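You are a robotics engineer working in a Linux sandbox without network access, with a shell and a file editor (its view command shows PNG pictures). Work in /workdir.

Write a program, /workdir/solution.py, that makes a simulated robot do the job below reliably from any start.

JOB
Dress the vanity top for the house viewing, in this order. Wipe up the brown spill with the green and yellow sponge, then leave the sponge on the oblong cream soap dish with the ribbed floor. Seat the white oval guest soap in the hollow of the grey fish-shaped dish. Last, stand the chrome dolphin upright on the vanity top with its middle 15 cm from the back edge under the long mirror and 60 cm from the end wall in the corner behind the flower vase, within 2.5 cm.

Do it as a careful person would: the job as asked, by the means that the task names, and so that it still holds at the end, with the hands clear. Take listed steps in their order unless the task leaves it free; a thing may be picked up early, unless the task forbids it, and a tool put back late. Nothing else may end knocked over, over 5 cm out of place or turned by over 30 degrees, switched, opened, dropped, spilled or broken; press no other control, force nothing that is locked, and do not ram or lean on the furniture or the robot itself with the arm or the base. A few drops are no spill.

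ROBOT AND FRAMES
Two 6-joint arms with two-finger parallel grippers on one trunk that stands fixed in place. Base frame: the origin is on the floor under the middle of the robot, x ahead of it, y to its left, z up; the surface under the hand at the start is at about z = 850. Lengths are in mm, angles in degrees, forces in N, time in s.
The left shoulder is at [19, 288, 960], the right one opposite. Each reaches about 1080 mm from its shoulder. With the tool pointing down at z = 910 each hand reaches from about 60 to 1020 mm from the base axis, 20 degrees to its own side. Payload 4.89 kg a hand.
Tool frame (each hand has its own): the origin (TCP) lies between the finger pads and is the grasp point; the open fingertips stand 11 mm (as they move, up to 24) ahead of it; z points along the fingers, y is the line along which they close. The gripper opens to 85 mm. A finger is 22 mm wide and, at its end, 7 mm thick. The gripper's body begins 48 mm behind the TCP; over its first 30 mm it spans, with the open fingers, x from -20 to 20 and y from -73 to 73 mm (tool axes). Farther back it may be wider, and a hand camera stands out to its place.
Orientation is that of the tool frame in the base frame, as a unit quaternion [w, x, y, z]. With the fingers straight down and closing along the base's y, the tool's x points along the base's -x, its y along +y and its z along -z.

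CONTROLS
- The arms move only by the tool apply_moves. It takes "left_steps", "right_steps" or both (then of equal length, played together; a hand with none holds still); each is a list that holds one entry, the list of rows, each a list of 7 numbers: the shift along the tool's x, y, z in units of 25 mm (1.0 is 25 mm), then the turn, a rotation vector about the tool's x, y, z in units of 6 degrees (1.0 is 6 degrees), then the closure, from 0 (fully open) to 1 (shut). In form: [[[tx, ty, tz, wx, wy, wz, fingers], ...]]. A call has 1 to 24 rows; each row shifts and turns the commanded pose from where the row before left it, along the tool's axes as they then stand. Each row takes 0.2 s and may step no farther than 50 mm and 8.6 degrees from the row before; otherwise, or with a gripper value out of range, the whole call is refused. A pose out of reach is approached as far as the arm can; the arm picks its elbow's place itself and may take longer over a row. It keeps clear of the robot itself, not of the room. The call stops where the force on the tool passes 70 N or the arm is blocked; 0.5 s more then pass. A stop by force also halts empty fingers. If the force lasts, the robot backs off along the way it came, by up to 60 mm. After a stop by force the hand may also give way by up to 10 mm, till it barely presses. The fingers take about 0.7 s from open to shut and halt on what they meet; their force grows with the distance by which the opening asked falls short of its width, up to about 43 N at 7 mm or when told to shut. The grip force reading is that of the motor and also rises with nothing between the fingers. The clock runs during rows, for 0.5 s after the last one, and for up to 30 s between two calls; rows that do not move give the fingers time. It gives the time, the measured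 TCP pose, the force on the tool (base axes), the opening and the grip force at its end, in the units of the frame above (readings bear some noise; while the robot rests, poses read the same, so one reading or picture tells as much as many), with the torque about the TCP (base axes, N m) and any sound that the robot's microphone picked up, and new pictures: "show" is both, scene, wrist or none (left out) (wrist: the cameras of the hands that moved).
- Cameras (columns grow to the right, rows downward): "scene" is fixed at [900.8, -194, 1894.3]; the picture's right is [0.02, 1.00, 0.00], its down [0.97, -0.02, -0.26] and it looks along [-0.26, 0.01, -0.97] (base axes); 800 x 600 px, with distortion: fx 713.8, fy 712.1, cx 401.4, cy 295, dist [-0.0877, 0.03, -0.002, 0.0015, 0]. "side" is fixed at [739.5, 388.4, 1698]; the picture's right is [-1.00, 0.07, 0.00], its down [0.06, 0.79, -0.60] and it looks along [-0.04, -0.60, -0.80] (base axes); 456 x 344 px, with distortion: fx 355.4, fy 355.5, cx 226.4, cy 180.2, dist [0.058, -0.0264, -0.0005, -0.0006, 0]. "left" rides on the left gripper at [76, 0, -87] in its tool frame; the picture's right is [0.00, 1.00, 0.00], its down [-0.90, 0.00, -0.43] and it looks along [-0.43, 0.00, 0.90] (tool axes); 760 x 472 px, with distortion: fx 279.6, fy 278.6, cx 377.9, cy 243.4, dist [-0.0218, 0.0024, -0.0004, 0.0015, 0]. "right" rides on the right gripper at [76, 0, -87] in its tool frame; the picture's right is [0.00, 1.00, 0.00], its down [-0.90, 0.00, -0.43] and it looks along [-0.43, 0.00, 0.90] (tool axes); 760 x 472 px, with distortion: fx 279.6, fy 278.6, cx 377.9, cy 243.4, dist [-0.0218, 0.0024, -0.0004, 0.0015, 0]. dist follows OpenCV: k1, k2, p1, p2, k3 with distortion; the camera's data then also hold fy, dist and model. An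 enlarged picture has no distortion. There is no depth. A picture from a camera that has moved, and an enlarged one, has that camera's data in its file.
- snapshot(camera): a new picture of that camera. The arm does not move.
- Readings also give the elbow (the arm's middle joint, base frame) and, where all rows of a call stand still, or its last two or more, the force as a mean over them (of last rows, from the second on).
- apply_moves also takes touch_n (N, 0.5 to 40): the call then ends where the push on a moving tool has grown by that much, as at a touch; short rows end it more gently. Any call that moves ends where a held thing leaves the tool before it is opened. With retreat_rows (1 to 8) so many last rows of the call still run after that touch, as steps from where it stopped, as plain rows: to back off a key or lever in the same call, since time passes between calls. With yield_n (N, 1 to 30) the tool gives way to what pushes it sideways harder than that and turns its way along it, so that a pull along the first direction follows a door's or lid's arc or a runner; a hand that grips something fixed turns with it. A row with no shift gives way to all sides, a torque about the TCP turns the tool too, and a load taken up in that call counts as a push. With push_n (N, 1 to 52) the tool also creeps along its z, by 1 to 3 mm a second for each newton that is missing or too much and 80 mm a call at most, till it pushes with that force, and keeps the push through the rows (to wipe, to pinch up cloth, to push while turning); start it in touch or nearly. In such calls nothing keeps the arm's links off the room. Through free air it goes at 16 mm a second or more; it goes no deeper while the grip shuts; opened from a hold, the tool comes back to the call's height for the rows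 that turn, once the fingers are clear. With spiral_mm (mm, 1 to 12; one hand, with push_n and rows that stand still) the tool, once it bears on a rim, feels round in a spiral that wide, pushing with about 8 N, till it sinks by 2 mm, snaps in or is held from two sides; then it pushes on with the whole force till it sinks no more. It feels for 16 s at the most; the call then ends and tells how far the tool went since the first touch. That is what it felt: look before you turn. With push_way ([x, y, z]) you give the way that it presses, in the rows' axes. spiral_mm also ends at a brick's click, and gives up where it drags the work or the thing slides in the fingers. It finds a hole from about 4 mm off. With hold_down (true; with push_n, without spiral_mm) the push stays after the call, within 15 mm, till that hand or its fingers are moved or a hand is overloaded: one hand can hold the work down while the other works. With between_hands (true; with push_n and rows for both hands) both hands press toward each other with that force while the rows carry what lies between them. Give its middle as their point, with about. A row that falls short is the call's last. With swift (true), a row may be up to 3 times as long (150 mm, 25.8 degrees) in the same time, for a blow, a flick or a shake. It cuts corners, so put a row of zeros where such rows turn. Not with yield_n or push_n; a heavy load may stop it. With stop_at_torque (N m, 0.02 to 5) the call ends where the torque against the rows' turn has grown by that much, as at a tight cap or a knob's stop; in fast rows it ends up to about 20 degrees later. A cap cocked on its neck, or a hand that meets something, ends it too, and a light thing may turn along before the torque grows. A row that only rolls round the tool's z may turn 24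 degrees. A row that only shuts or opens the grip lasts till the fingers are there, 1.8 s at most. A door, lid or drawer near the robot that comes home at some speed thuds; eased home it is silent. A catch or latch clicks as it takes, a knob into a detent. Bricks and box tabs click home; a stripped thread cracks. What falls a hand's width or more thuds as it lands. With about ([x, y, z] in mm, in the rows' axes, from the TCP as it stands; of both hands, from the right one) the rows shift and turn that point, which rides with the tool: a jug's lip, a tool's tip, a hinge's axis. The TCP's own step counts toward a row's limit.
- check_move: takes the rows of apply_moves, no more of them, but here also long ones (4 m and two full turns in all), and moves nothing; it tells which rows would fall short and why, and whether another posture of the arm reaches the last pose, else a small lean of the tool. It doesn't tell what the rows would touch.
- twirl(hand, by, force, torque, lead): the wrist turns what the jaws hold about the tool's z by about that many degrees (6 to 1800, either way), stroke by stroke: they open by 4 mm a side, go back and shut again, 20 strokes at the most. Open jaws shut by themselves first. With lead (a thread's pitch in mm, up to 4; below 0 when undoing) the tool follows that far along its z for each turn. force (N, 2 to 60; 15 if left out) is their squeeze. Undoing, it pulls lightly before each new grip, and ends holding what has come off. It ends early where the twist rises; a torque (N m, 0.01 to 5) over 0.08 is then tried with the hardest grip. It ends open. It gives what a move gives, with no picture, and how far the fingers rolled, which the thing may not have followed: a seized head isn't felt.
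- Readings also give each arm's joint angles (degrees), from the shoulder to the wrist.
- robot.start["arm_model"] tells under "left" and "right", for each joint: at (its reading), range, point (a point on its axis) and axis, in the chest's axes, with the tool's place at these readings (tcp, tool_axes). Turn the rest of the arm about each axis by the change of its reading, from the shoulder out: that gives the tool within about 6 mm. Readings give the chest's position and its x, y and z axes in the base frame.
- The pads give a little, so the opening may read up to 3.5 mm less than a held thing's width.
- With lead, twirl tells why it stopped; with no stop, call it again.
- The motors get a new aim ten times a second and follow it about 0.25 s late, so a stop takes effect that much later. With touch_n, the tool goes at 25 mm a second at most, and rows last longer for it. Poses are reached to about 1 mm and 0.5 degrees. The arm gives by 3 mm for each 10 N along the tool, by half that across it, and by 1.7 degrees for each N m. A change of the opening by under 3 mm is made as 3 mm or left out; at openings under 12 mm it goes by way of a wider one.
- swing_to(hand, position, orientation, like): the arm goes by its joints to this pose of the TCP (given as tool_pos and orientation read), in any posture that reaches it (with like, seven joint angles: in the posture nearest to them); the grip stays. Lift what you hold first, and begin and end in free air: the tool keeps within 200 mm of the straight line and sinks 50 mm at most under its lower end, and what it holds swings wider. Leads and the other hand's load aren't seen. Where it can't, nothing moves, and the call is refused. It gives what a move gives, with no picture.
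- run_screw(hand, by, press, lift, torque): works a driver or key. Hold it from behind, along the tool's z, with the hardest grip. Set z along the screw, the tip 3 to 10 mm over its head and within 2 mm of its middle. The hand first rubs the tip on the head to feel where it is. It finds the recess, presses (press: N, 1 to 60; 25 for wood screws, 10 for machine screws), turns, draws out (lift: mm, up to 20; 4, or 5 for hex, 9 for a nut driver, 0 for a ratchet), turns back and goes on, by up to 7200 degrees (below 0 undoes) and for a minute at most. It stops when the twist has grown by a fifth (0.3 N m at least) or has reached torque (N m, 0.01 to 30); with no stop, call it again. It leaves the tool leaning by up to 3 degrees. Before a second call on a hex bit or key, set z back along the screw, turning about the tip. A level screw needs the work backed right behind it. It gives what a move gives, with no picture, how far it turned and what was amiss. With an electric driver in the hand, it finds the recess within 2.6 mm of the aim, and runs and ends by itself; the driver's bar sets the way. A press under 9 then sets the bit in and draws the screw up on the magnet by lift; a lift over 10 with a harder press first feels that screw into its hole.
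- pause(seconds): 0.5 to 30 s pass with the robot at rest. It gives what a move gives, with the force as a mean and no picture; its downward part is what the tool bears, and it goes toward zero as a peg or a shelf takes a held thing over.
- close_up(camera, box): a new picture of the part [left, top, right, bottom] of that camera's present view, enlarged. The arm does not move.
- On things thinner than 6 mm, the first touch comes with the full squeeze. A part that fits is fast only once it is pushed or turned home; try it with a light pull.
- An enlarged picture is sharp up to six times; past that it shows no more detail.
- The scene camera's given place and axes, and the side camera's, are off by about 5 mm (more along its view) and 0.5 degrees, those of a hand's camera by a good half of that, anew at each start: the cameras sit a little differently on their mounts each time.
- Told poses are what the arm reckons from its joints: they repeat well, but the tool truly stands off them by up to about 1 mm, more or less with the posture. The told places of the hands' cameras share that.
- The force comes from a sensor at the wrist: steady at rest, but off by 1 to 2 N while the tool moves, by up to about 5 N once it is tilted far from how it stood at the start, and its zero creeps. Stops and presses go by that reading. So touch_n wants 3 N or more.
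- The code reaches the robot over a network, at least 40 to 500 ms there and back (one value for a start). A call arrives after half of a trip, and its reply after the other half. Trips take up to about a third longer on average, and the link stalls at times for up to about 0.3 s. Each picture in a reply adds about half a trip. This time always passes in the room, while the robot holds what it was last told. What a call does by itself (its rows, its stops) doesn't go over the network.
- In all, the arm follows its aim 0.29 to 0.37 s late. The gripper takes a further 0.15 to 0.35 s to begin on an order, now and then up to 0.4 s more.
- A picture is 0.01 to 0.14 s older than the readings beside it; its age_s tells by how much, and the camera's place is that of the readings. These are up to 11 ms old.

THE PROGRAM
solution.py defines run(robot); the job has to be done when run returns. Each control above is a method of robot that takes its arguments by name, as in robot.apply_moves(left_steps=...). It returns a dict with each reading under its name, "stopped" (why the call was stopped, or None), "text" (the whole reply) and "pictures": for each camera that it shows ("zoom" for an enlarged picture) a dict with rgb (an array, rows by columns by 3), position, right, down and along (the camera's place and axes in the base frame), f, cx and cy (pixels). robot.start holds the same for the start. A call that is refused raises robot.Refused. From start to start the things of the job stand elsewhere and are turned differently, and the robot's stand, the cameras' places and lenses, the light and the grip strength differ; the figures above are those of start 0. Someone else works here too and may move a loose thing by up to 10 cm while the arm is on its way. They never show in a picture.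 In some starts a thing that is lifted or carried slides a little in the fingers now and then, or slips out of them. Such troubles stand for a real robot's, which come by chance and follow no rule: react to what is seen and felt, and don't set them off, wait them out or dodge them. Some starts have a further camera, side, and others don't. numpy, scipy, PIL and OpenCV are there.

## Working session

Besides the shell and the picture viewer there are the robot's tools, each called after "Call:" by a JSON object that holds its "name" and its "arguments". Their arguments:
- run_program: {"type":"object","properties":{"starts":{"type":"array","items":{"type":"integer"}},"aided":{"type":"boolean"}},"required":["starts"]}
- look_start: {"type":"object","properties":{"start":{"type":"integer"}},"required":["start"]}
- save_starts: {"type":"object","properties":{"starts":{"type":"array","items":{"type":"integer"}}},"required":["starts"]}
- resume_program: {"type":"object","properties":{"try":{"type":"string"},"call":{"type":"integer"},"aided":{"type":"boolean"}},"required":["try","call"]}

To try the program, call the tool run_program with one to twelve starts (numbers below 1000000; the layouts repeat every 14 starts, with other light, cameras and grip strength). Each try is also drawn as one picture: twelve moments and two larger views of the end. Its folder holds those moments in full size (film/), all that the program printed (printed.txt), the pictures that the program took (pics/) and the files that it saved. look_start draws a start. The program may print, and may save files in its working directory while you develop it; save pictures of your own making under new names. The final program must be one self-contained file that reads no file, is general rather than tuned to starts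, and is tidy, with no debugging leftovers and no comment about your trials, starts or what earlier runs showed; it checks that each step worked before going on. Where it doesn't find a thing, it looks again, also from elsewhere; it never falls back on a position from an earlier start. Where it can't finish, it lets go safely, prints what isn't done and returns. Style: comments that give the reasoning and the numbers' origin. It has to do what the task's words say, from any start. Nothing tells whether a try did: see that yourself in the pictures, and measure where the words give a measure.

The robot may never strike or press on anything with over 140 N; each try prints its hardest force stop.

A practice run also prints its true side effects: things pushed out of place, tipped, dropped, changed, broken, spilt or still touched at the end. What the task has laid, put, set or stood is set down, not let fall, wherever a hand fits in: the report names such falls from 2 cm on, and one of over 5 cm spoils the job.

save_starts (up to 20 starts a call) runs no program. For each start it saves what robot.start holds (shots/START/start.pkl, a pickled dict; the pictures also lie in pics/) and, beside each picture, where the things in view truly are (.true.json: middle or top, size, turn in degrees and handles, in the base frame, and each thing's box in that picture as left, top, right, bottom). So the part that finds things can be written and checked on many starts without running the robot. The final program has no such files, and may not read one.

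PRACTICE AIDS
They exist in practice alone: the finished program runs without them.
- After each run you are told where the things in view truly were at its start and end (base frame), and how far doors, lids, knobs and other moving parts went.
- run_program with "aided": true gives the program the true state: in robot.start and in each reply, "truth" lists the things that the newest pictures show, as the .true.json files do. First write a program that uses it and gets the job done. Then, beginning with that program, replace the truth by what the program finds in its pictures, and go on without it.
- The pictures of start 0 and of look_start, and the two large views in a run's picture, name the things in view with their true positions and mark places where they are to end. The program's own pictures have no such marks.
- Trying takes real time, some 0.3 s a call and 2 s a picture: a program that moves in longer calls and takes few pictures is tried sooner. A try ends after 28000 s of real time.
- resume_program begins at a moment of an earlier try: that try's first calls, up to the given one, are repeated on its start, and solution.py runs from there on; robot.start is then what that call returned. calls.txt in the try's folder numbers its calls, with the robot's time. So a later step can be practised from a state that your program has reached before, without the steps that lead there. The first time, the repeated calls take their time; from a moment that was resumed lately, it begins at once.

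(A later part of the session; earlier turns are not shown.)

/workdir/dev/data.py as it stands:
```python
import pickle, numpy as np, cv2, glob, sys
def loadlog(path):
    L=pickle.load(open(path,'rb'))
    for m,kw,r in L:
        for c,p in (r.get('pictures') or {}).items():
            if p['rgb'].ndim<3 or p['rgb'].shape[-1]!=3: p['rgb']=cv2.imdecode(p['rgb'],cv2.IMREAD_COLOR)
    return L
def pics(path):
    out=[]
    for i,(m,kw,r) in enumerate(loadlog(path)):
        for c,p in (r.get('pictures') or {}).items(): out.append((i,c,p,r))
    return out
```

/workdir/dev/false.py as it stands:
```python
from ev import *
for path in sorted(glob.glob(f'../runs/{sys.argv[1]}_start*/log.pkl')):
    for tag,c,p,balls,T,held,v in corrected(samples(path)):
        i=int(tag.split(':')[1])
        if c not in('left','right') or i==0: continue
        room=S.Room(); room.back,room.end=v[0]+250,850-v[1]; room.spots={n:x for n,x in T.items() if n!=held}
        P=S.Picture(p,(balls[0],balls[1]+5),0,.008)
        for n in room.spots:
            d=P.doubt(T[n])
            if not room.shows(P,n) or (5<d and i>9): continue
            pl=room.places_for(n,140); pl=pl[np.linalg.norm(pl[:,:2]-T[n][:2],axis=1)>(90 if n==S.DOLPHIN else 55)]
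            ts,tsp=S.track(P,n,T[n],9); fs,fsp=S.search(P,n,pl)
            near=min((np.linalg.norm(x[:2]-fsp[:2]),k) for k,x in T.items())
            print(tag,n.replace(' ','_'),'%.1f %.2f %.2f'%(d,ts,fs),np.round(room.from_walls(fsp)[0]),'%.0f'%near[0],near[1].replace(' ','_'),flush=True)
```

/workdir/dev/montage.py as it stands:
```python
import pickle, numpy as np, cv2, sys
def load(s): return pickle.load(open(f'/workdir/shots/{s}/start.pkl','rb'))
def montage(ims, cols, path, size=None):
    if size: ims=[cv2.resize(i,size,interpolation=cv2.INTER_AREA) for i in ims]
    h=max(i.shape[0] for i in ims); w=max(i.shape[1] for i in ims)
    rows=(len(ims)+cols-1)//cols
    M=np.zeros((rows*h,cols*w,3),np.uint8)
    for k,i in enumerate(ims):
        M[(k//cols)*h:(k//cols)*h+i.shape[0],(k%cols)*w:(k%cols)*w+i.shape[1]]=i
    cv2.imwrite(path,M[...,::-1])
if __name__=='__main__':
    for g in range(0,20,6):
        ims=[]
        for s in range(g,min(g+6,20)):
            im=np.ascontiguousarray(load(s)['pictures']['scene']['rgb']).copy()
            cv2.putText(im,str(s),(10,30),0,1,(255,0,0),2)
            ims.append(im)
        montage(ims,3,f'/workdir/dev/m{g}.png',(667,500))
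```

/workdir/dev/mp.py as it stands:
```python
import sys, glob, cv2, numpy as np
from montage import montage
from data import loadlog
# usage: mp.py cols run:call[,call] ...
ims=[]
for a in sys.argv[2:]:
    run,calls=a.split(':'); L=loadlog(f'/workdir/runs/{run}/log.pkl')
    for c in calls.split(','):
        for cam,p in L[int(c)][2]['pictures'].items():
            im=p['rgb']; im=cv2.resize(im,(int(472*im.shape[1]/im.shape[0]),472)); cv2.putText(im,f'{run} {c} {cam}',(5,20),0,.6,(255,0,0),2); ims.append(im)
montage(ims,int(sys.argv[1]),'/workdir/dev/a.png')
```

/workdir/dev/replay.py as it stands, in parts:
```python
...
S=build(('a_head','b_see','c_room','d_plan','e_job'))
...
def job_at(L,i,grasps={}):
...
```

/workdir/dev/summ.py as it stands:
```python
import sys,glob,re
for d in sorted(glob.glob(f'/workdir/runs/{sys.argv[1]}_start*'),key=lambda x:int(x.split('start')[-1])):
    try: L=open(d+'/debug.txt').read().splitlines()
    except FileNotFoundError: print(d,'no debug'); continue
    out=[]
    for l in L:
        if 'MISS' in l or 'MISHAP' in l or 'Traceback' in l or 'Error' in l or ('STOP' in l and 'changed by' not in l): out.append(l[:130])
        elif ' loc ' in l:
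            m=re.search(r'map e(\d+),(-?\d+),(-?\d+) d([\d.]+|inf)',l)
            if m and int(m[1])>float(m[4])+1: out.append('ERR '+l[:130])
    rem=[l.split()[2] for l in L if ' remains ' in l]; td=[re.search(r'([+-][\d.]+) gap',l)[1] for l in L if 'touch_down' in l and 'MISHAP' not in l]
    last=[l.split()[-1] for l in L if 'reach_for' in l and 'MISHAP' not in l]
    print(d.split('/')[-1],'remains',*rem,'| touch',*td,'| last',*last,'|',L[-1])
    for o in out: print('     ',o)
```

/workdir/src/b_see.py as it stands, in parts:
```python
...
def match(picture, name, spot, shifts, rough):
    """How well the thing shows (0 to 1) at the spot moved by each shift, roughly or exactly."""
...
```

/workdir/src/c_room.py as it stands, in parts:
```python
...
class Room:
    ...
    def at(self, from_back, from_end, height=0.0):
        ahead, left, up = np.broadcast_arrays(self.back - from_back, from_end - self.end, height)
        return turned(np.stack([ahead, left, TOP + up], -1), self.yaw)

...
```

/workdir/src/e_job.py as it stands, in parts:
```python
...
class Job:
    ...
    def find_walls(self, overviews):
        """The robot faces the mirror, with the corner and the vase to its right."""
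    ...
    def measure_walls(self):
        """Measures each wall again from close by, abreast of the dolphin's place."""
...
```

Call:
{"name": "run_program", "arguments": {"starts": [34,35,36,37,38,39,40,41,42,43,44,45], "aided": true}}

```text
start 34: the program ran to its end; ended at 186 s after 74 calls; force stops 0; side effects: none; picture: runs/009_start34/film.png
truly, at the start (base frame, mm): sponge middle [669.0, 26.0, 866.0]; soap dish middle [889.0, 47.0, 862.0], turned -131.0 degrees; guest soap middle [572.0, -532.0, 867.0], turned -105.0 degrees; spa dish top [799.0, -310.0, 854.0], turned 124.0 degrees; chrome dolphin middle [779.0, -563.0, 918.0], turned 180.0 degrees; vanity top top [730.0, -250.0, 850.0], turned 180.0 degrees; fish soap dish middle [793.0, -301.0, 865.0], turned 124.0 degrees
truly, at the end (base frame, mm): sponge middle [890.0, 47.0, 880.0]; soap dish middle [889.0, 47.0, 862.0], turned -131.0 degrees; guest soap middle [793.0, -311.0, 871.0], turned -46.0 degrees; spa dish top [797.0, -312.0, 854.0], turned 123.0 degrees; chrome dolphin middle [824.0, -498.0, 918.0], turned 179.0 degrees; vanity top top [730.0, -250.0, 850.0], turned 180.0 degrees
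truly, parts that move: window basin hot tap turns from 0 (shut) to 90 (open) degrees: 0 at the start, 0 to 0 on the way, 0 at the end; vanity top drawer slides from 0 (shut) to 293 (open) mm: 0 at the start, 0 to 0 on the way, 0 at the end; side basin cold tap turns from 0 (shut) to 90 (open) degrees: 0 at the start, 0 to 0 on the way, 0 at the end
The spill is wiped up, and sponge, soap and dolphin are in their places.

start 35: the program ran to its end; ended at 165 s after 75 calls; force stops 0; side effects: none; picture: runs/009_start35/film.png
truly, at the start (base frame, mm): sponge middle [830.0, 63.0, 866.0]; soap dish middle [966.0, 7.0, 862.0], turned 94.0 degrees; guest soap middle [673.0, -363.0, 867.0], turned -15.0 degrees; spa dish top [985.0, -277.0, 854.0], turned 40.0 degrees; chrome dolphin middle [823.0, -502.0, 918.0], turned -180.0 degrees; vanity top top [830.0, -250.0, 850.0], turned -180.0 degrees
truly, at the end (base frame, mm): sponge middle [960.0, 5.0, 880.0]; soap dish middle [960.0, 7.0, 862.0], turned 93.0 degrees; guest soap middle [986.0, -277.0, 871.0], turned 38.0 degrees; spa dish top [985.0, -277.0, 854.0], turned 40.0 degrees; chrome dolphin middle [927.0, -497.0, 918.0], turned -179.0 degrees; vanity top top [830.0, -250.0, 850.0], turned -180.0 degrees
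truly, parts that move: window basin hot tap turns from 0 (shut) to 90 (open) degrees: 0 at the start, 0 to 0 on the way, 0 at the end; side basin cold tap turns from 0 (shut) to 90 (open) degrees: 0 at the start, 0 to 0 on the way, 0 at the end; vanity top drawer slides from 0 (shut) to 293 (open) mm: 0 at the start, 0 to 0 on the way, 0 at the end
The spill is wiped up, and sponge, soap and dolphin are in their places.

start 36: the program ran to its end; ended at 171 s after 73 calls; force stops 0; side effects: none; picture: runs/009_start36/film.png
truly, at the start (base frame, mm): sponge middle [890.0, -87.0, 866.0]; soap dish middle [778.0, 67.0, 862.0], turned 179.0 degrees; guest soap middle [682.0, -422.0, 867.0], turned 101.0 degrees; spa dish top [839.0, -264.0, 854.0], turned -90.0 degrees; chrome dolphin middle [773.0, -520.0, 918.0], turned 180.0 degrees; vanity top top [830.0, -200.0, 850.0], turned 180.0 degrees; fish soap dish middle [839.0, -275.0, 865.0], turned -90.0 degrees
truly, at the end (base frame, mm): sponge middle [778.0, 67.0, 880.0]; soap dish middle [778.0, 67.0, 862.0], turned 179.0 degrees; guest soap middle [841.0, -264.0, 871.0], turned 90.0 degrees; spa dish top [840.0, -264.0, 854.0], turned -90.0 degrees; chrome dolphin middle [928.0, -448.0, 918.0], turned -180.0 degrees; vanity top top [830.0, -200.0, 850.0], turned 180.0 degrees
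truly, parts that move: window basin hot tap turns from 0 (shut) to 90 (open) degrees: 0 at the start, 0 to 0 on the way, 0 at the end; left power point switch turns from -10 (shut) to 10 (open) degrees: -10 at the start, -10 to -10 on the way, -10 at the end; vanity top drawer slides from 0 (shut) to 293 (open) mm: 0 at the start, 0 to 0 on the way, 0 at the end; side basin cold tap turns from 0 (shut) to 90 (open) degrees: 0 at the start, 0 to 0 on the way, 0 at the end
The spill is wiped up, and sponge, soap and dolphin are in their places.

start 37: the program ran to its end; ended at 174 s after 73 calls; force stops 0; side effects: none; picture: runs/009_start37/film.png
truly, at the start (base frame, mm): sponge middle [693.0, 25.0, 866.0]; soap dish middle [891.0, 139.0, 862.0], turned 81.0 degrees; guest soap middle [793.0, -271.0, 867.0], turned -67.0 degrees; spa dish top [944.0, -123.0, 854.0], turned 8.0 degrees; chrome dolphin middle [771.0, -515.0, 918.0], turned 180.0 degrees; vanity top top [830.0, -200.0, 850.0], turned 180.0 degrees
truly, at the end (base frame, mm): sponge middle [890.0, 138.0, 880.0]; soap dish middle [891.0, 139.0, 862.0], turned 81.0 degrees; guest soap middle [942.0, -124.0, 871.0], turned -159.0 degrees; spa dish top [944.0, -124.0, 854.0], turned 9.0 degrees; chrome dolphin middle [928.0, -452.0, 918.0], turned 180.0 degrees; vanity top top [830.0, -200.0, 850.0], turned 180.0 degrees
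truly, parts that move: window basin hot tap turns from 0 (shut) to 90 (open) degrees: 0 at the start, 0 to 0 on the way, 0 at the end; left power point switch turns from -10 (shut) to 10 (open) degrees: -10 at the start, -10 to -10 on the way, -10 at the end; vanity top drawer slides from 0 (shut) to 293 (open) mm: 0 at the start, 0 to 0 on the way, 0 at the end; side basin cold tap turns from 0 (shut) to 90 (open) degrees: 0 at the start, 0 to 0 on the way, 0 at the end
The spill is wiped up, and sponge, soap and dolphin are in their places.

start 38: the program ran to its end; ended at 174 s after 74 calls; force stops 0; side effects: none; picture: runs/009_start38/film.png
truly, at the start (base frame, mm): sponge middle [700.0, 0.0, 866.0]; soap dish middle [876.0, 112.0, 862.0], turned -130.0 degrees; guest soap middle [773.0, -467.0, 867.0], turned -107.0 degrees; spa dish top [872.0, -128.0, 854.0], turned -113.0 degrees; chrome dolphin middle [787.0, -368.0, 918.0], turned 180.0 degrees; vanity top top [780.0, -200.0, 850.0], turned 180.0 degrees; wooden vase middle [865.0, -865.0, 1089.0], turned 180.0 degrees
truly, at the end (base frame, mm): sponge middle [876.0, 112.0, 880.0]; soap dish middle [876.0, 112.0, 862.0], turned -130.0 degrees; guest soap middle [875.0, -128.0, 871.0], turned -116.0 degrees; spa dish top [873.0, -129.0, 854.0], turned -113.0 degrees; chrome dolphin middle [881.0, -448.0, 918.0], turned 180.0 degrees; vanity top top [780.0, -200.0, 850.0], turned 180.0 degrees
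truly, parts that move: window basin hot tap turns from 0 (shut) to 90 (open) degrees: 0 at the start, 0 to 0 on the way, 0 at the end; vanity top drawer slides from 0 (shut) to 293 (open) mm: 0 at the start, 0 to 0 on the way, 0 at the end; side basin cold tap turns from 0 (shut) to 90 (open) degrees: 0 at the start, 0 to 0 on the way, 0 at the end
The spill is wiped up, and sponge, soap and dolphin are in their places.

start 39: the program ran to its end; ended at 161 s after 79 calls; force stops 0; side effects: none; picture: runs/009_start39/film.png
truly, at the start (base frame, mm): sponge middle [637.0, 58.0, 866.0]; soap dish middle [831.0, 97.0, 862.0], turned 98.0 degrees; guest soap middle [785.0, -187.0, 867.0], turned 33.0 degrees; spa dish top [908.0, -190.0, 854.0], turned 90.0 degrees; chrome dolphin middle [710.0, -488.0, 918.0], turned 180.0 degrees; vanity top top [730.0, -200.0, 850.0], turned 180.0 degrees; fish soap dish middle [908.0, -180.0, 865.0], turned 90.0 degrees
truly, at the end (base frame, mm): sponge middle [831.0, 97.0, 880.0]; soap dish middle [831.0, 97.0, 862.0], turned 98.0 degrees; guest soap middle [908.0, -190.0, 871.0], turned 85.0 degrees; spa dish top [908.0, -190.0, 854.0], turned 90.0 degrees; chrome dolphin middle [824.0, -449.0, 918.0], turned 180.0 degrees; vanity top top [730.0, -200.0, 850.0], turned 180.0 degrees
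truly, parts that move: window basin hot tap turns from 0 (shut) to 90 (open) degrees: 0 at the start, 0 to 0 on the way, 0 at the end; left power point switch turns from -10 (shut) to 10 (open) degrees: -10 at the start, -10 to -10 on the way, -10 at the end; vanity top drawer slides from 0 (shut) to 293 (open) mm: 0 at the start, 0 to 0 on the way, 0 at the end; side basin cold tap turns from 0 (shut) to 90 (open) degrees: 0 at the start, 0 to 0 on the way, 0 at the end
The spill is wiped up, and sponge, soap and dolphin are in their places.

start 40: the program ran to its end; ended at 163 s after 74 calls; force stops 0; side effects: none; picture: runs/009_start40/film.png
truly, at the start (base frame, mm): sponge middle [641.0, 73.0, 866.0]; soap dish middle [909.0, 115.0, 862.0], turned -160.0 degrees; guest soap middle [789.0, -460.0, 867.0], turned -44.0 degrees; spa dish top [899.0, -183.0, 854.0], turned -125.0 degrees; chrome dolphin middle [807.0, -377.0, 918.0], turned -180.0 degrees; vanity top top [780.0, -200.0, 850.0], turned -180.0 degrees
truly, at the end (base frame, mm): sponge middle [908.0, 115.0, 880.0]; soap dish middle [909.0, 115.0, 862.0], turned -160.0 degrees; guest soap middle [896.0, -182.0, 871.0], turned -123.0 degrees; spa dish top [897.0, -182.0, 854.0], turned -125.0 degrees; chrome dolphin middle [878.0, -444.0, 918.0], turned -180.0 degrees; vanity top top [780.0, -200.0, 850.0], turned -180.0 degrees
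truly, parts that move: window basin hot tap turns from 0 (shut) to 90 (open) degrees: 0 at the start, 0 to 0 on the way, 0 at the end; vanity top drawer slides from 0 (shut) to 293 (open) mm: 0 at the start, 0 to 0 on the way, 0 at the end; side basin cold tap turns from 0 (shut) to 90 (open) degrees: 0 at the start, 0 to 0 on the way, 0 at the end
The spill is wiped up, and sponge, soap and dolphin are in their places.

start 41: the program ran to its end; ended at 163 s after 73 calls; force stops 0; side effects: none; picture: runs/009_start41/film.png
truly, at the start (base frame, mm): sponge middle [576.0, 92.0, 866.0]; soap dish middle [868.0, -59.0, 862.0], turned 77.0 degrees; guest soap middle [849.0, -438.0, 867.0], turned -157.0 degrees; spa dish top [822.0, -272.0, 854.0], turned 90.0 degrees; chrome dolphin middle [681.0, -395.0, 918.0], turned -180.0 degrees; vanity top top [730.0, -200.0, 850.0], turned -180.0 degrees; fish soap dish middle [822.0, -261.0, 865.0], turned 90.0 degrees
truly, at the end (base frame, mm): sponge middle [868.0, -58.0, 880.0]; soap dish middle [868.0, -59.0, 862.0], turned 77.0 degrees; guest soap middle [818.0, -273.0, 871.0], turned -89.0 degrees; spa dish top [820.0, -272.0, 854.0], turned 91.0 degrees; chrome dolphin middle [828.0, -447.0, 918.0], turned -180.0 degrees; vanity top top [730.0, -200.0, 850.0], turned -180.0 degrees
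truly, parts that move: window basin hot tap turns from 0 (shut) to 90 (open) degrees: 0 at the start, 0 to 0 on the way, 0 at the end; vanity top drawer slides from 0 (shut) to 293 (open) mm: 0 at the start, 0 to 0 on the way, 0 at the end; side basin cold tap turns from 0 (shut) to 90 (open) degrees: 0 at the start, 0 to 0 on the way, 0 at the end
The spill is wiped up, and sponge, soap and dolphin are in their places.

start 42: the program ran to its end; ended at 179 s after 73 calls; force stops 0; side effects: none; picture: runs/009_start42/film.png
truly, at the start (base frame, mm): sponge middle [675.0, 30.0, 866.0]; soap dish middle [858.0, 34.0, 862.0], turned -28.0 degrees; guest soap middle [777.0, -244.0, 867.0], turned 88.0 degrees; spa dish top [901.0, -243.0, 854.0], turned 117.0 degrees; chrome dolphin middle [723.0, -455.0, 918.0], turned 180.0 degrees; vanity top top [780.0, -200.0, 850.0], turned 180.0 degrees
truly, at the end (base frame, mm): sponge middle [858.0, 34.0, 879.0]; soap dish middle [858.0, 34.0, 862.0], turned -28.0 degrees; guest soap middle [897.0, -245.0, 871.0], turned 123.0 degrees; spa dish top [899.0, -244.0, 854.0], turned 117.0 degrees; chrome dolphin middle [877.0, -447.0, 918.0], turned 180.0 degrees; vanity top top [780.0, -200.0, 850.0], turned 180.0 degrees
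truly, parts that move: window basin hot tap turns from 0 (shut) to 90 (open) degrees: 0 at the start, 0 to 0 on the way, 0 at the end; vanity top drawer slides from 0 (shut) to 293 (open) mm: 0 at the start, 0 to 0 on the way, 0 at the end; side basin cold tap turns from 0 (shut) to 90 (open) degrees: 0 at the start, 0 to 0 on the way, 0 at the end
The spill is wiped up, and sponge, soap and dolphin are in their places.

start 43: the program ran to its end; ended at 182 s after 74 calls; force stops 0; side effects: none; picture: runs/009_start43/film.png
truly, at the start (base frame, mm): sponge middle [706.0, -10.0, 866.0]; soap dish middle [936.0, 0.0, 862.0], turned 32.0 degrees; guest soap middle [680.0, -546.0, 867.0], turned 56.0 degrees; spa dish top [896.0, -191.0, 854.0], turned 176.0 degrees; chrome dolphin middle [810.0, -450.0, 918.0], turned -180.0 degrees; vanity top top [780.0, -250.0, 850.0], turned -180.0 degrees
truly, at the end (base frame, mm): sponge middle [937.0, 0.0, 880.0]; soap dish middle [936.0, 0.0, 862.0], turned 32.0 degrees; guest soap middle [897.0, -192.0, 871.0], turned -10.0 degrees; spa dish top [896.0, -192.0, 854.0], turned 176.0 degrees; chrome dolphin middle [879.0, -494.0, 918.0], turned 179.0 degrees; vanity top top [780.0, -250.0, 850.0], turned -180.0 degrees
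truly, parts that move: vanity top drawer slides from 0 (shut) to 293 (open) mm: 0 at the start, 0 to 0 on the way, 0 at the end; side basin cold tap turns from 0 (shut) to 90 (open) degrees: 0 at the start, 0 to 0 on the way, 0 at the end
The spill is wiped up, and sponge, soap and dolphin are in their places.

start 44: the program ran to its end; ended at 230 s after 94 calls; force stops 0; side effects: none; picture: runs/009_start44/film.png
truly, at the start (base frame, mm): sponge middle [586.0, 56.0, 866.0]; soap dish middle [756.0, 96.0, 862.0], turned -19.0 degrees; guest soap middle [831.0, -307.0, 867.0], turned 53.0 degrees; spa dish top [817.0, -95.0, 854.0], turned -49.0 degrees; chrome dolphin middle [624.0, -444.0, 918.0], turned -180.0 degrees; vanity top top [730.0, -200.0, 850.0], turned -180.0 degrees
truly, at the end (base frame, mm): sponge middle [757.0, 96.0, 880.0]; soap dish middle [756.0, 96.0, 862.0], turned -19.0 degrees; guest soap middle [818.0, -97.0, 871.0], turned 134.0 degrees; spa dish top [817.0, -95.0, 854.0], turned -49.0 degrees; chrome dolphin middle [826.0, -449.0, 918.0], turned -178.0 degrees; vanity top top [730.0, -200.0, 850.0], turned -180.0 degrees
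truly, parts that move: window basin hot tap turns from 0 (shut) to 90 (open) degrees: 0 at the start, 0 to 0 on the way, 0 at the end; left power point switch turns from -10 (shut) to 10 (open) degrees: -10 at the start, -10 to -10 on the way, -10 at the end; vanity top drawer slides from 0 (shut) to 293 (open) mm: 0 at the start, 0 to 0 on the way, 0 at the end; side basin cold tap turns from 0 (shut) to 90 (open) degrees: 0 at the start, 0 to 0 on the way, 0 at the end
Looking again, because the dolphin slipped out of the fingers.
The spill is wiped up, and sponge, soap and dolphin are in their places.

start 45: the program ran to its end; ended at 157 s after 73 calls; force stops 0; side effects: none; picture: runs/009_start45/film.png
truly, at the start (base frame, mm): sponge middle [764.0, -19.0, 866.0]; soap dish middle [906.0, 18.0, 862.0], turned -66.0 degrees; guest soap middle [721.0, -380.0, 867.0], turned -80.0 degrees; spa dish top [897.0, -339.0, 854.0], turned 73.0 degrees; chrome dolphin middle [616.0, -507.0, 918.0], turned 180.0 degrees; vanity top top [730.0, -250.0, 850.0], turned 180.0 degrees
truly, at the end (base frame, mm): sponge middle [908.0, 17.0, 881.0]; soap dish middle [906.0, 18.0, 862.0], turned -66.0 degrees; guest soap middle [897.0, -340.0, 871.0], turned -114.0 degrees; spa dish top [895.0, -339.0, 854.0], turned 72.0 degrees; chrome dolphin middle [826.0, -498.0, 918.0], turned -180.0 degrees; vanity top top [730.0, -250.0, 850.0], turned 180.0 degrees
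truly, parts that move: window basin hot tap turns from 0 (shut) to 90 (open) degrees: 0 at the start, 0 to 0 on the way, 0 at the end; vanity top drawer slides from 0 (shut) to 293 (open) mm: 0 at the start, 0 to 0 on the way, 0 at the end; side basin cold tap turns from 0 (shut) to 90 (open) degrees: 0 at the start, 0 to 0 on the way, 0 at the end
The spill is wiped up, and sponge, soap and dolphin are in their places.
```

```bash
cd /workdir && python dev/summ.py 009 | cut -c1-140; grep -v " loc " runs/009_start44/debug.txt | awk '$1>60' | cut -c1-110 | head -12;  grep -v " loc " runs/009_start39/debug.txt | grep -v STOP | sed -n '1,4p;14,24p' | cut -c1-110; echo; cat /tmp/dry.txt; pgrep -fa "dry.py|false.py"; python - <<'EOF'
import collections,numpy as np
R=collections.defaultdict(list)
for l in open('/tmp/false.txt'):
    w=l.split()
    if len(w)==8: R[w[1],'near' if float(w[2])<=5 else 'far'].append((float(w[3]),float(w[4]),w[0],w[5:]))
for k,v in sorted(R.items()):
    t=np.array([x[0] for x in v]); f=sorted(v,key=lambda x:-x[1])[:3]
    print(k,len(v),'true',np.round(np.percentile(t,[0,5,50]),2),'false',[(x[1],x[2][4:],*x[3]) for x in f])
EOF
```

```text
009_start34 remains 0 | touch +5.0 +1.9 +0.4 +1.7 | last 0.88 0.78 0.85 | 74 cpu 38
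009_start35 remains 2 | touch +4.3 +4.2 -0.0 +2.0 | last 0.69 0.89 0.87 | 75 cpu 39
      31 loc left ribbed dish MISS t 0.44 e2,0,4 s 0.46 e2,0,4 | map e2,0,0 d5.1
009_start36 remains 0 | touch +5.6 +4.2 -0.1 +2.2 | last 0.85 0.91 0.89 | 73 cpu 37
009_start37 remains 0 | touch +5.5 +3.7 +0.1 +2.1 | last 0.87 0.71 0.81 | 73 cpu 36
      59 loc right fish dish MISS t 0.57 e2,0,-2 | map e0,0,1 d4.1
009_start38 remains 0 | touch +5.9 +3.9 +0.6 +2.0 | last 0.89 0.82 0.83 | 74 cpu 40
      9 loc right fish dish MISS t 0.57 e3,0,6 | map e8,0,1 d19.0
009_start39 remains 0 | touch +5.4 +3.3 -0.4 +1.6 | last 0.89 0.79 0.78 | 79 cpu 42
009_start40 remains 0 | touch +6.5 +5.2 -0.2 +2.4 | last 0.85 0.57 0.88 | 74 cpu 43
      9 loc right fish dish MISS t 0.56 e3,0,6 | map e4,0,0 d21.1
009_start41 remains 0 | touch +5.3 +2.8 +0.4 +2.4 | last 0.85 0.80 0.82 | 73 cpu 40
009_start42 remains 0 | touch +5.7 +2.9 -0.1 +2.4 | last 0.86 0.76 0.86 | 73 cpu 37
009_start43 remains 0 | touch +4.9 +3.3 -0.6 +0.4 | last 0.82 0.83 0.85 | 74 cpu 39
      9 loc right ribbed dish MISS t 0.58 e5,0,0 | map e10,0,1 d23.4
      9 loc right fish dish MISS t 0.45 e4,0,-4 | map e11,0,-1 d21.1
      9 loc right fish dish MISS t 0.54 e2,0,-2 | map e11,0,-1 d21.1
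      56 loc right sponge MISS t 0.48 e3,-2,4 | map e2,-2,0 d3.9
009_start44 remains 0 | touch +5.6 +2.9 +3.0 +1.5 | last 0.88 0.75 0.83 0.81 | 94 cpu 57
      9 loc right ribbed dish MISS t 0.55 e4,0,-1 | map e9,0,1 d23.6
      9 loc right fish dish MISS t 0.58 e3,0,-5 | map e6,0,0 d8.9
      66 STOP stopped in row 6 (right hand): the held thing left the tool; the comma
      66 MISHAP in put the dolphin slipped out of the fingers
009_start45 remains 0 | touch +5.8 +3.6 +0.0 +2.1 | last 0.90 0.92 0.80 | 73 cpu 39
61 reach_for dolphin right yaw 180 pitch 0 pt [0, 0, 112] last 0.83
64 [truth] dolphin [624, -444, 850, -179] -> [623, -444, 867, -179]
65 pick gap 36.0 force 22.5
66 STOP stopped in row 6 (right hand): the held thing left the tool; the comma
66 [truth] dolphin [624, -444, 866, -179] -> [662, -447, 850, -179]
66 MISHAP in put the dolphin slipped out of the fingers
77 survey walls 0.0 977 1049 spill [647, -118]
82 reach_for dolphin right yaw 180 pitch 0 pt [0, 0, 112] last 0.81
85 [truth] dolphin [662, -447, 850, -178] -> [661, -447, 867, -178]
86 pick gap 36.0 force 21.8
87 [truth] dolphin [661, -446, 867, -178] -> [826, -449, 869, -178]
88 STOP stopped in row 4 (right hand): the force on the tool changed by as muc
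13 survey walls 0.0 977 1048 spill [646, -120]
19 reach_for sponge left yaw 180 pitch 0 pt [0, 0, 35] last 0.89
22 [truth] sponge [638, 59, 850, 141] -> [637, 59, 879, 141]
23 pick gap 42.4 force 5.4
33 [truth] sponge [832, 96, 880, 97] -> [831, 96, 861, 97]
33 touch_down sponge +3.3 gap 42.4 force 5.8 pose [832, 100, 897, -83, 0, 0]
42 [truth] guest soap [785, -187, 850, 33] -> [743, -244, 850, 32]
43 [truth] guest soap [743, -244, 850, 32] -> [738, -251, 850, 32]
49 reach_for guest soap right yaw 270 pitch 20 pt [0, 5, 28] last 0.79
52 [truth] guest soap [739, -250, 850, 32] -> [739, -251, 892, 32]
53 pick gap 63.2 force 44.7
54 [truth] guest soap [739, -250, 892, 32] -> [909, -230, 898, 86]
56 [truth] guest soap [909, -230, 898, 86] -> [909, -190, 892, 85]
57 [truth] guest soap [909, -190, 892, 85] -> [908, -190, 854, 85]
57 touch_down guest soap -0.4 gap 63.2 force 44.7 pose [903, -190, 882, -1, 0, 20]

10/10 guest soap [ 63 -36]: ['l180/0', 'r180/0', 'r180/0'] high [44, 67, 20] rows 318 17s []
('dolphin', 'far') 19 true [0.71 0.71 0.76] false [(0.53, 'start24:5', '171.0', '91', 'guest_soap'), (0.53, 'start29:5', '152.0', '91', 'dolphin'), (0.5, 'start27:5', '242.0', '86', 'dolphin')]
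('dolphin', 'near') 46 true [0.73 0.76 0.84] false [(0.55, 'start22:71', '226.0', '80', 'dolphin'), (0.55, 'start26:62', '179.0', '89', 'guest_soap'), (0.54, 'start31:71', '87.0', '87', 'fish_dish')]
('fish_dish', 'far') 24 true [0.48 0.49 0.63] false [(0.25, 'start26:5', '178.0', '89', 'dolphin'), (0.25, 'start28:8', '224.0', '37', 'guest_soap'), (0.24, 'start27:5', '190.0', '71', 'guest_soap')]
('fish_dish', 'near') 30 true [0.74 0.75 0.83] false [(0.33, 'start27:50', '242.0', '18', 'guest_soap'), (0.3, 'start22:49', '259.0', '125', 'dolphin'), (0.3, 'start26:50', '176.0', '86', 'guest_soap')]
('guest_soap', 'far') 21 true [0.86 0.88 0.91] false [(0.73, 'start22:5', '302.0', '33', 'dolphin'), (0.73, 'start27:5', '248.0', '142', 'dolphin'), (0.61, 'start25:8', '59.0', '44', 'fish_dish')]
('guest_soap', 'near') 47 true [0.58 0.69 0.91] false [(0.76, 'start25:43', '52.0', '40', 'fish_dish'), (0.71, 'start27:41', '155.0', '41', 'fish_dish'), (0.69, 'start27:43', '161.0', '39', 'fish_dish')]
('ribbed_dish', 'far') 22 true [0.58 0.58 0.74] false [(0.38, 'start31:8', '154.0', '65', 'sponge'), (0.32, 'start31:5', '150.0', '66', 'sponge'), (0.31, 'start24:8', '128.0', '50', 'ribbed_dish')]
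('ribbed_dish', 'near') 23 true [0.73 0.76 0.96] false [(0.38, 'start24:31', '190.0', '55', 'ribbed_dish'), (0.35, 'start22:31', '356.0', '55', 'ribbed_dish'), (0.33, 'start25:31', '156.0', '46', 'ribbed_dish')]
('sponge', 'far') 24 true [0.7  0.74 0.82] false [(0.39, 'start25:8', '377.0', '42', 'sponge'), (0.38, 'start30:8', '429.0', '43', 'sponge'), (0.33, 'start26:8', '404.0', '45', 'sponge')]
('sponge', 'near') 36 true [0.78 0.8  0.87] false [(0.38, 'start22:17', '236.0', '46', 'sponge'), (0.38, 'start29:17', '317.0', '46', 'sponge'), (0.37, 'start27:17', '420.0', '44', 'sponge')]
```

```bash
cd /workdir/dev && export OMP_NUM_THREADS=1 OPENBLAS_NUM_THREADS=1 && cat > margins.py <<'EOF'
from replay import *
import re,collections
R_=collections.defaultdict(list); W=[]
for d in sorted(sum((glob.glob(f'../runs/{b}_start*') for b in sys.argv[1:]),[])):
    for l in open(d+'/debug.txt'):
        m=re.match(r'(\d+) loc (\w+) (.*?) (ok|MISS) (.*)\|',l)
        if m and int(m[1])>13:
            sc=re.findall(r'([ts]) ([\d.]+) ',m[5])
            if m[2]=='scene' or any(k=='s' for k,_ in sc): R_[m[3],'scene' if m[2]=='scene' else 'close'].append((max(float(x) for _,x in sc),d.split('start')[1]+':'+m[1]))
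    L=loadlog(d+'/log.pkl'); idx=[i for i,(m,kw,r) in enumerate(L) if m=='snapshot' and kw['camera']!='scene'][:4]
    sc=[]; dl=S.dark_line
    def dark(*a): r=dl(*a); sc.append(r[0]); return r
    S.dark_line=dark
    P=[job_at(L,i) for i in idx]; job,_,v=P[0]; job.find_walls([P[0][1],P[1][1]]); rough=(job.room.back-v[0]-250,job.room.end-850+v[1])
    it=iter([P[2][1],P[3][1]]); job.go=lambda *a:None; job.look=lambda a:next(it); job.measure_walls(); S.dark_line=dl
    W.append([*sc,*rough,*(job.room.at(150,600)[:2]-v[:2]-(100,-250)),*(np.linalg.norm(a.mount) for a in job.arms)])
for k,v in sorted(R_.items()): print(k,len(v),sorted(v)[:4])
np.set_printoptions(precision=2,suppress=True,linewidth=150)
print('back end closeEnd closeBack | rough errs | goal errs | mounts'); print(np.percentile(W,[0,10,50,100],axis=0))
EOF
python margins.py 008 009; cat /tmp/dry.txt; python mp.py 2 009_start40:44 009_start35:31 009_start43:5,8
```

```text
('dolphin', 'close') 60 [(0.72, '44:80'), (0.73, '39:65'), (0.74, '44:77'), (0.75, '28:56')]
('dolphin', 'scene') 142 [(0.73, '33:39'), (0.73, '33:58'), (0.74, '23:23'), (0.74, '33:15')]
('fish dish', 'close') 31 [(0.7, '37:49'), (0.7, '44:77'), (0.73, '32:58'), (0.74, '40:50')]
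('fish dish', 'scene') 176 [(0.67, '32:67'), (0.69, '44:78'), (0.69, '44:94'), (0.7, '44:57')]
('guest soap', 'close') 65 [(0.76, '33:41'), (0.77, '28:63'), (0.8, '23:45'), (0.86, '37:41')]
('guest soap', 'scene') 154 [(0.78, '33:39'), (0.79, '33:15'), (0.82, '33:23'), (0.85, '29:23')]
('ribbed dish', 'close') 32 [(0.46, '35:31'), (0.63, '35:33'), (0.79, '28:31'), (0.82, '22:31')]
('ribbed dish', 'scene') 179 [(0.71, '41:39'), (0.71, '41:57'), (0.72, '41:47'), (0.72, '41:65')]
('sponge', 'close') 55 [(0.7, '35:39'), (0.71, '27:37'), (0.73, '28:37'), (0.73, '43:37')]
('sponge', 'scene') 155 [(0.71, '26:74'), (0.72, '26:39'), (0.72, '26:47'), (0.72, '26:58')]
back end closeEnd closeBack | rough errs | goal errs | mounts
[[  0.27   0.37   0.9    0.72  -8.   -14.    -9.    -3.11   0.83   1.29]
 [  0.33   0.41   0.91   0.75  -6.    -8.    -6.45   1.     1.96   2.41]
 [  0.42   0.53   0.92   0.8   -4.     2.    -3.47   2.04   3.99   3.36]
 [  0.63   0.62   0.93   0.89   0.    12.     0.34   7.     8.14   8.22]]
10/10 guest soap [ 63 -36]: ['l180/0', 'r180/0', 'r180/0'] high [44, 67, 20] rows 318 17s []
```

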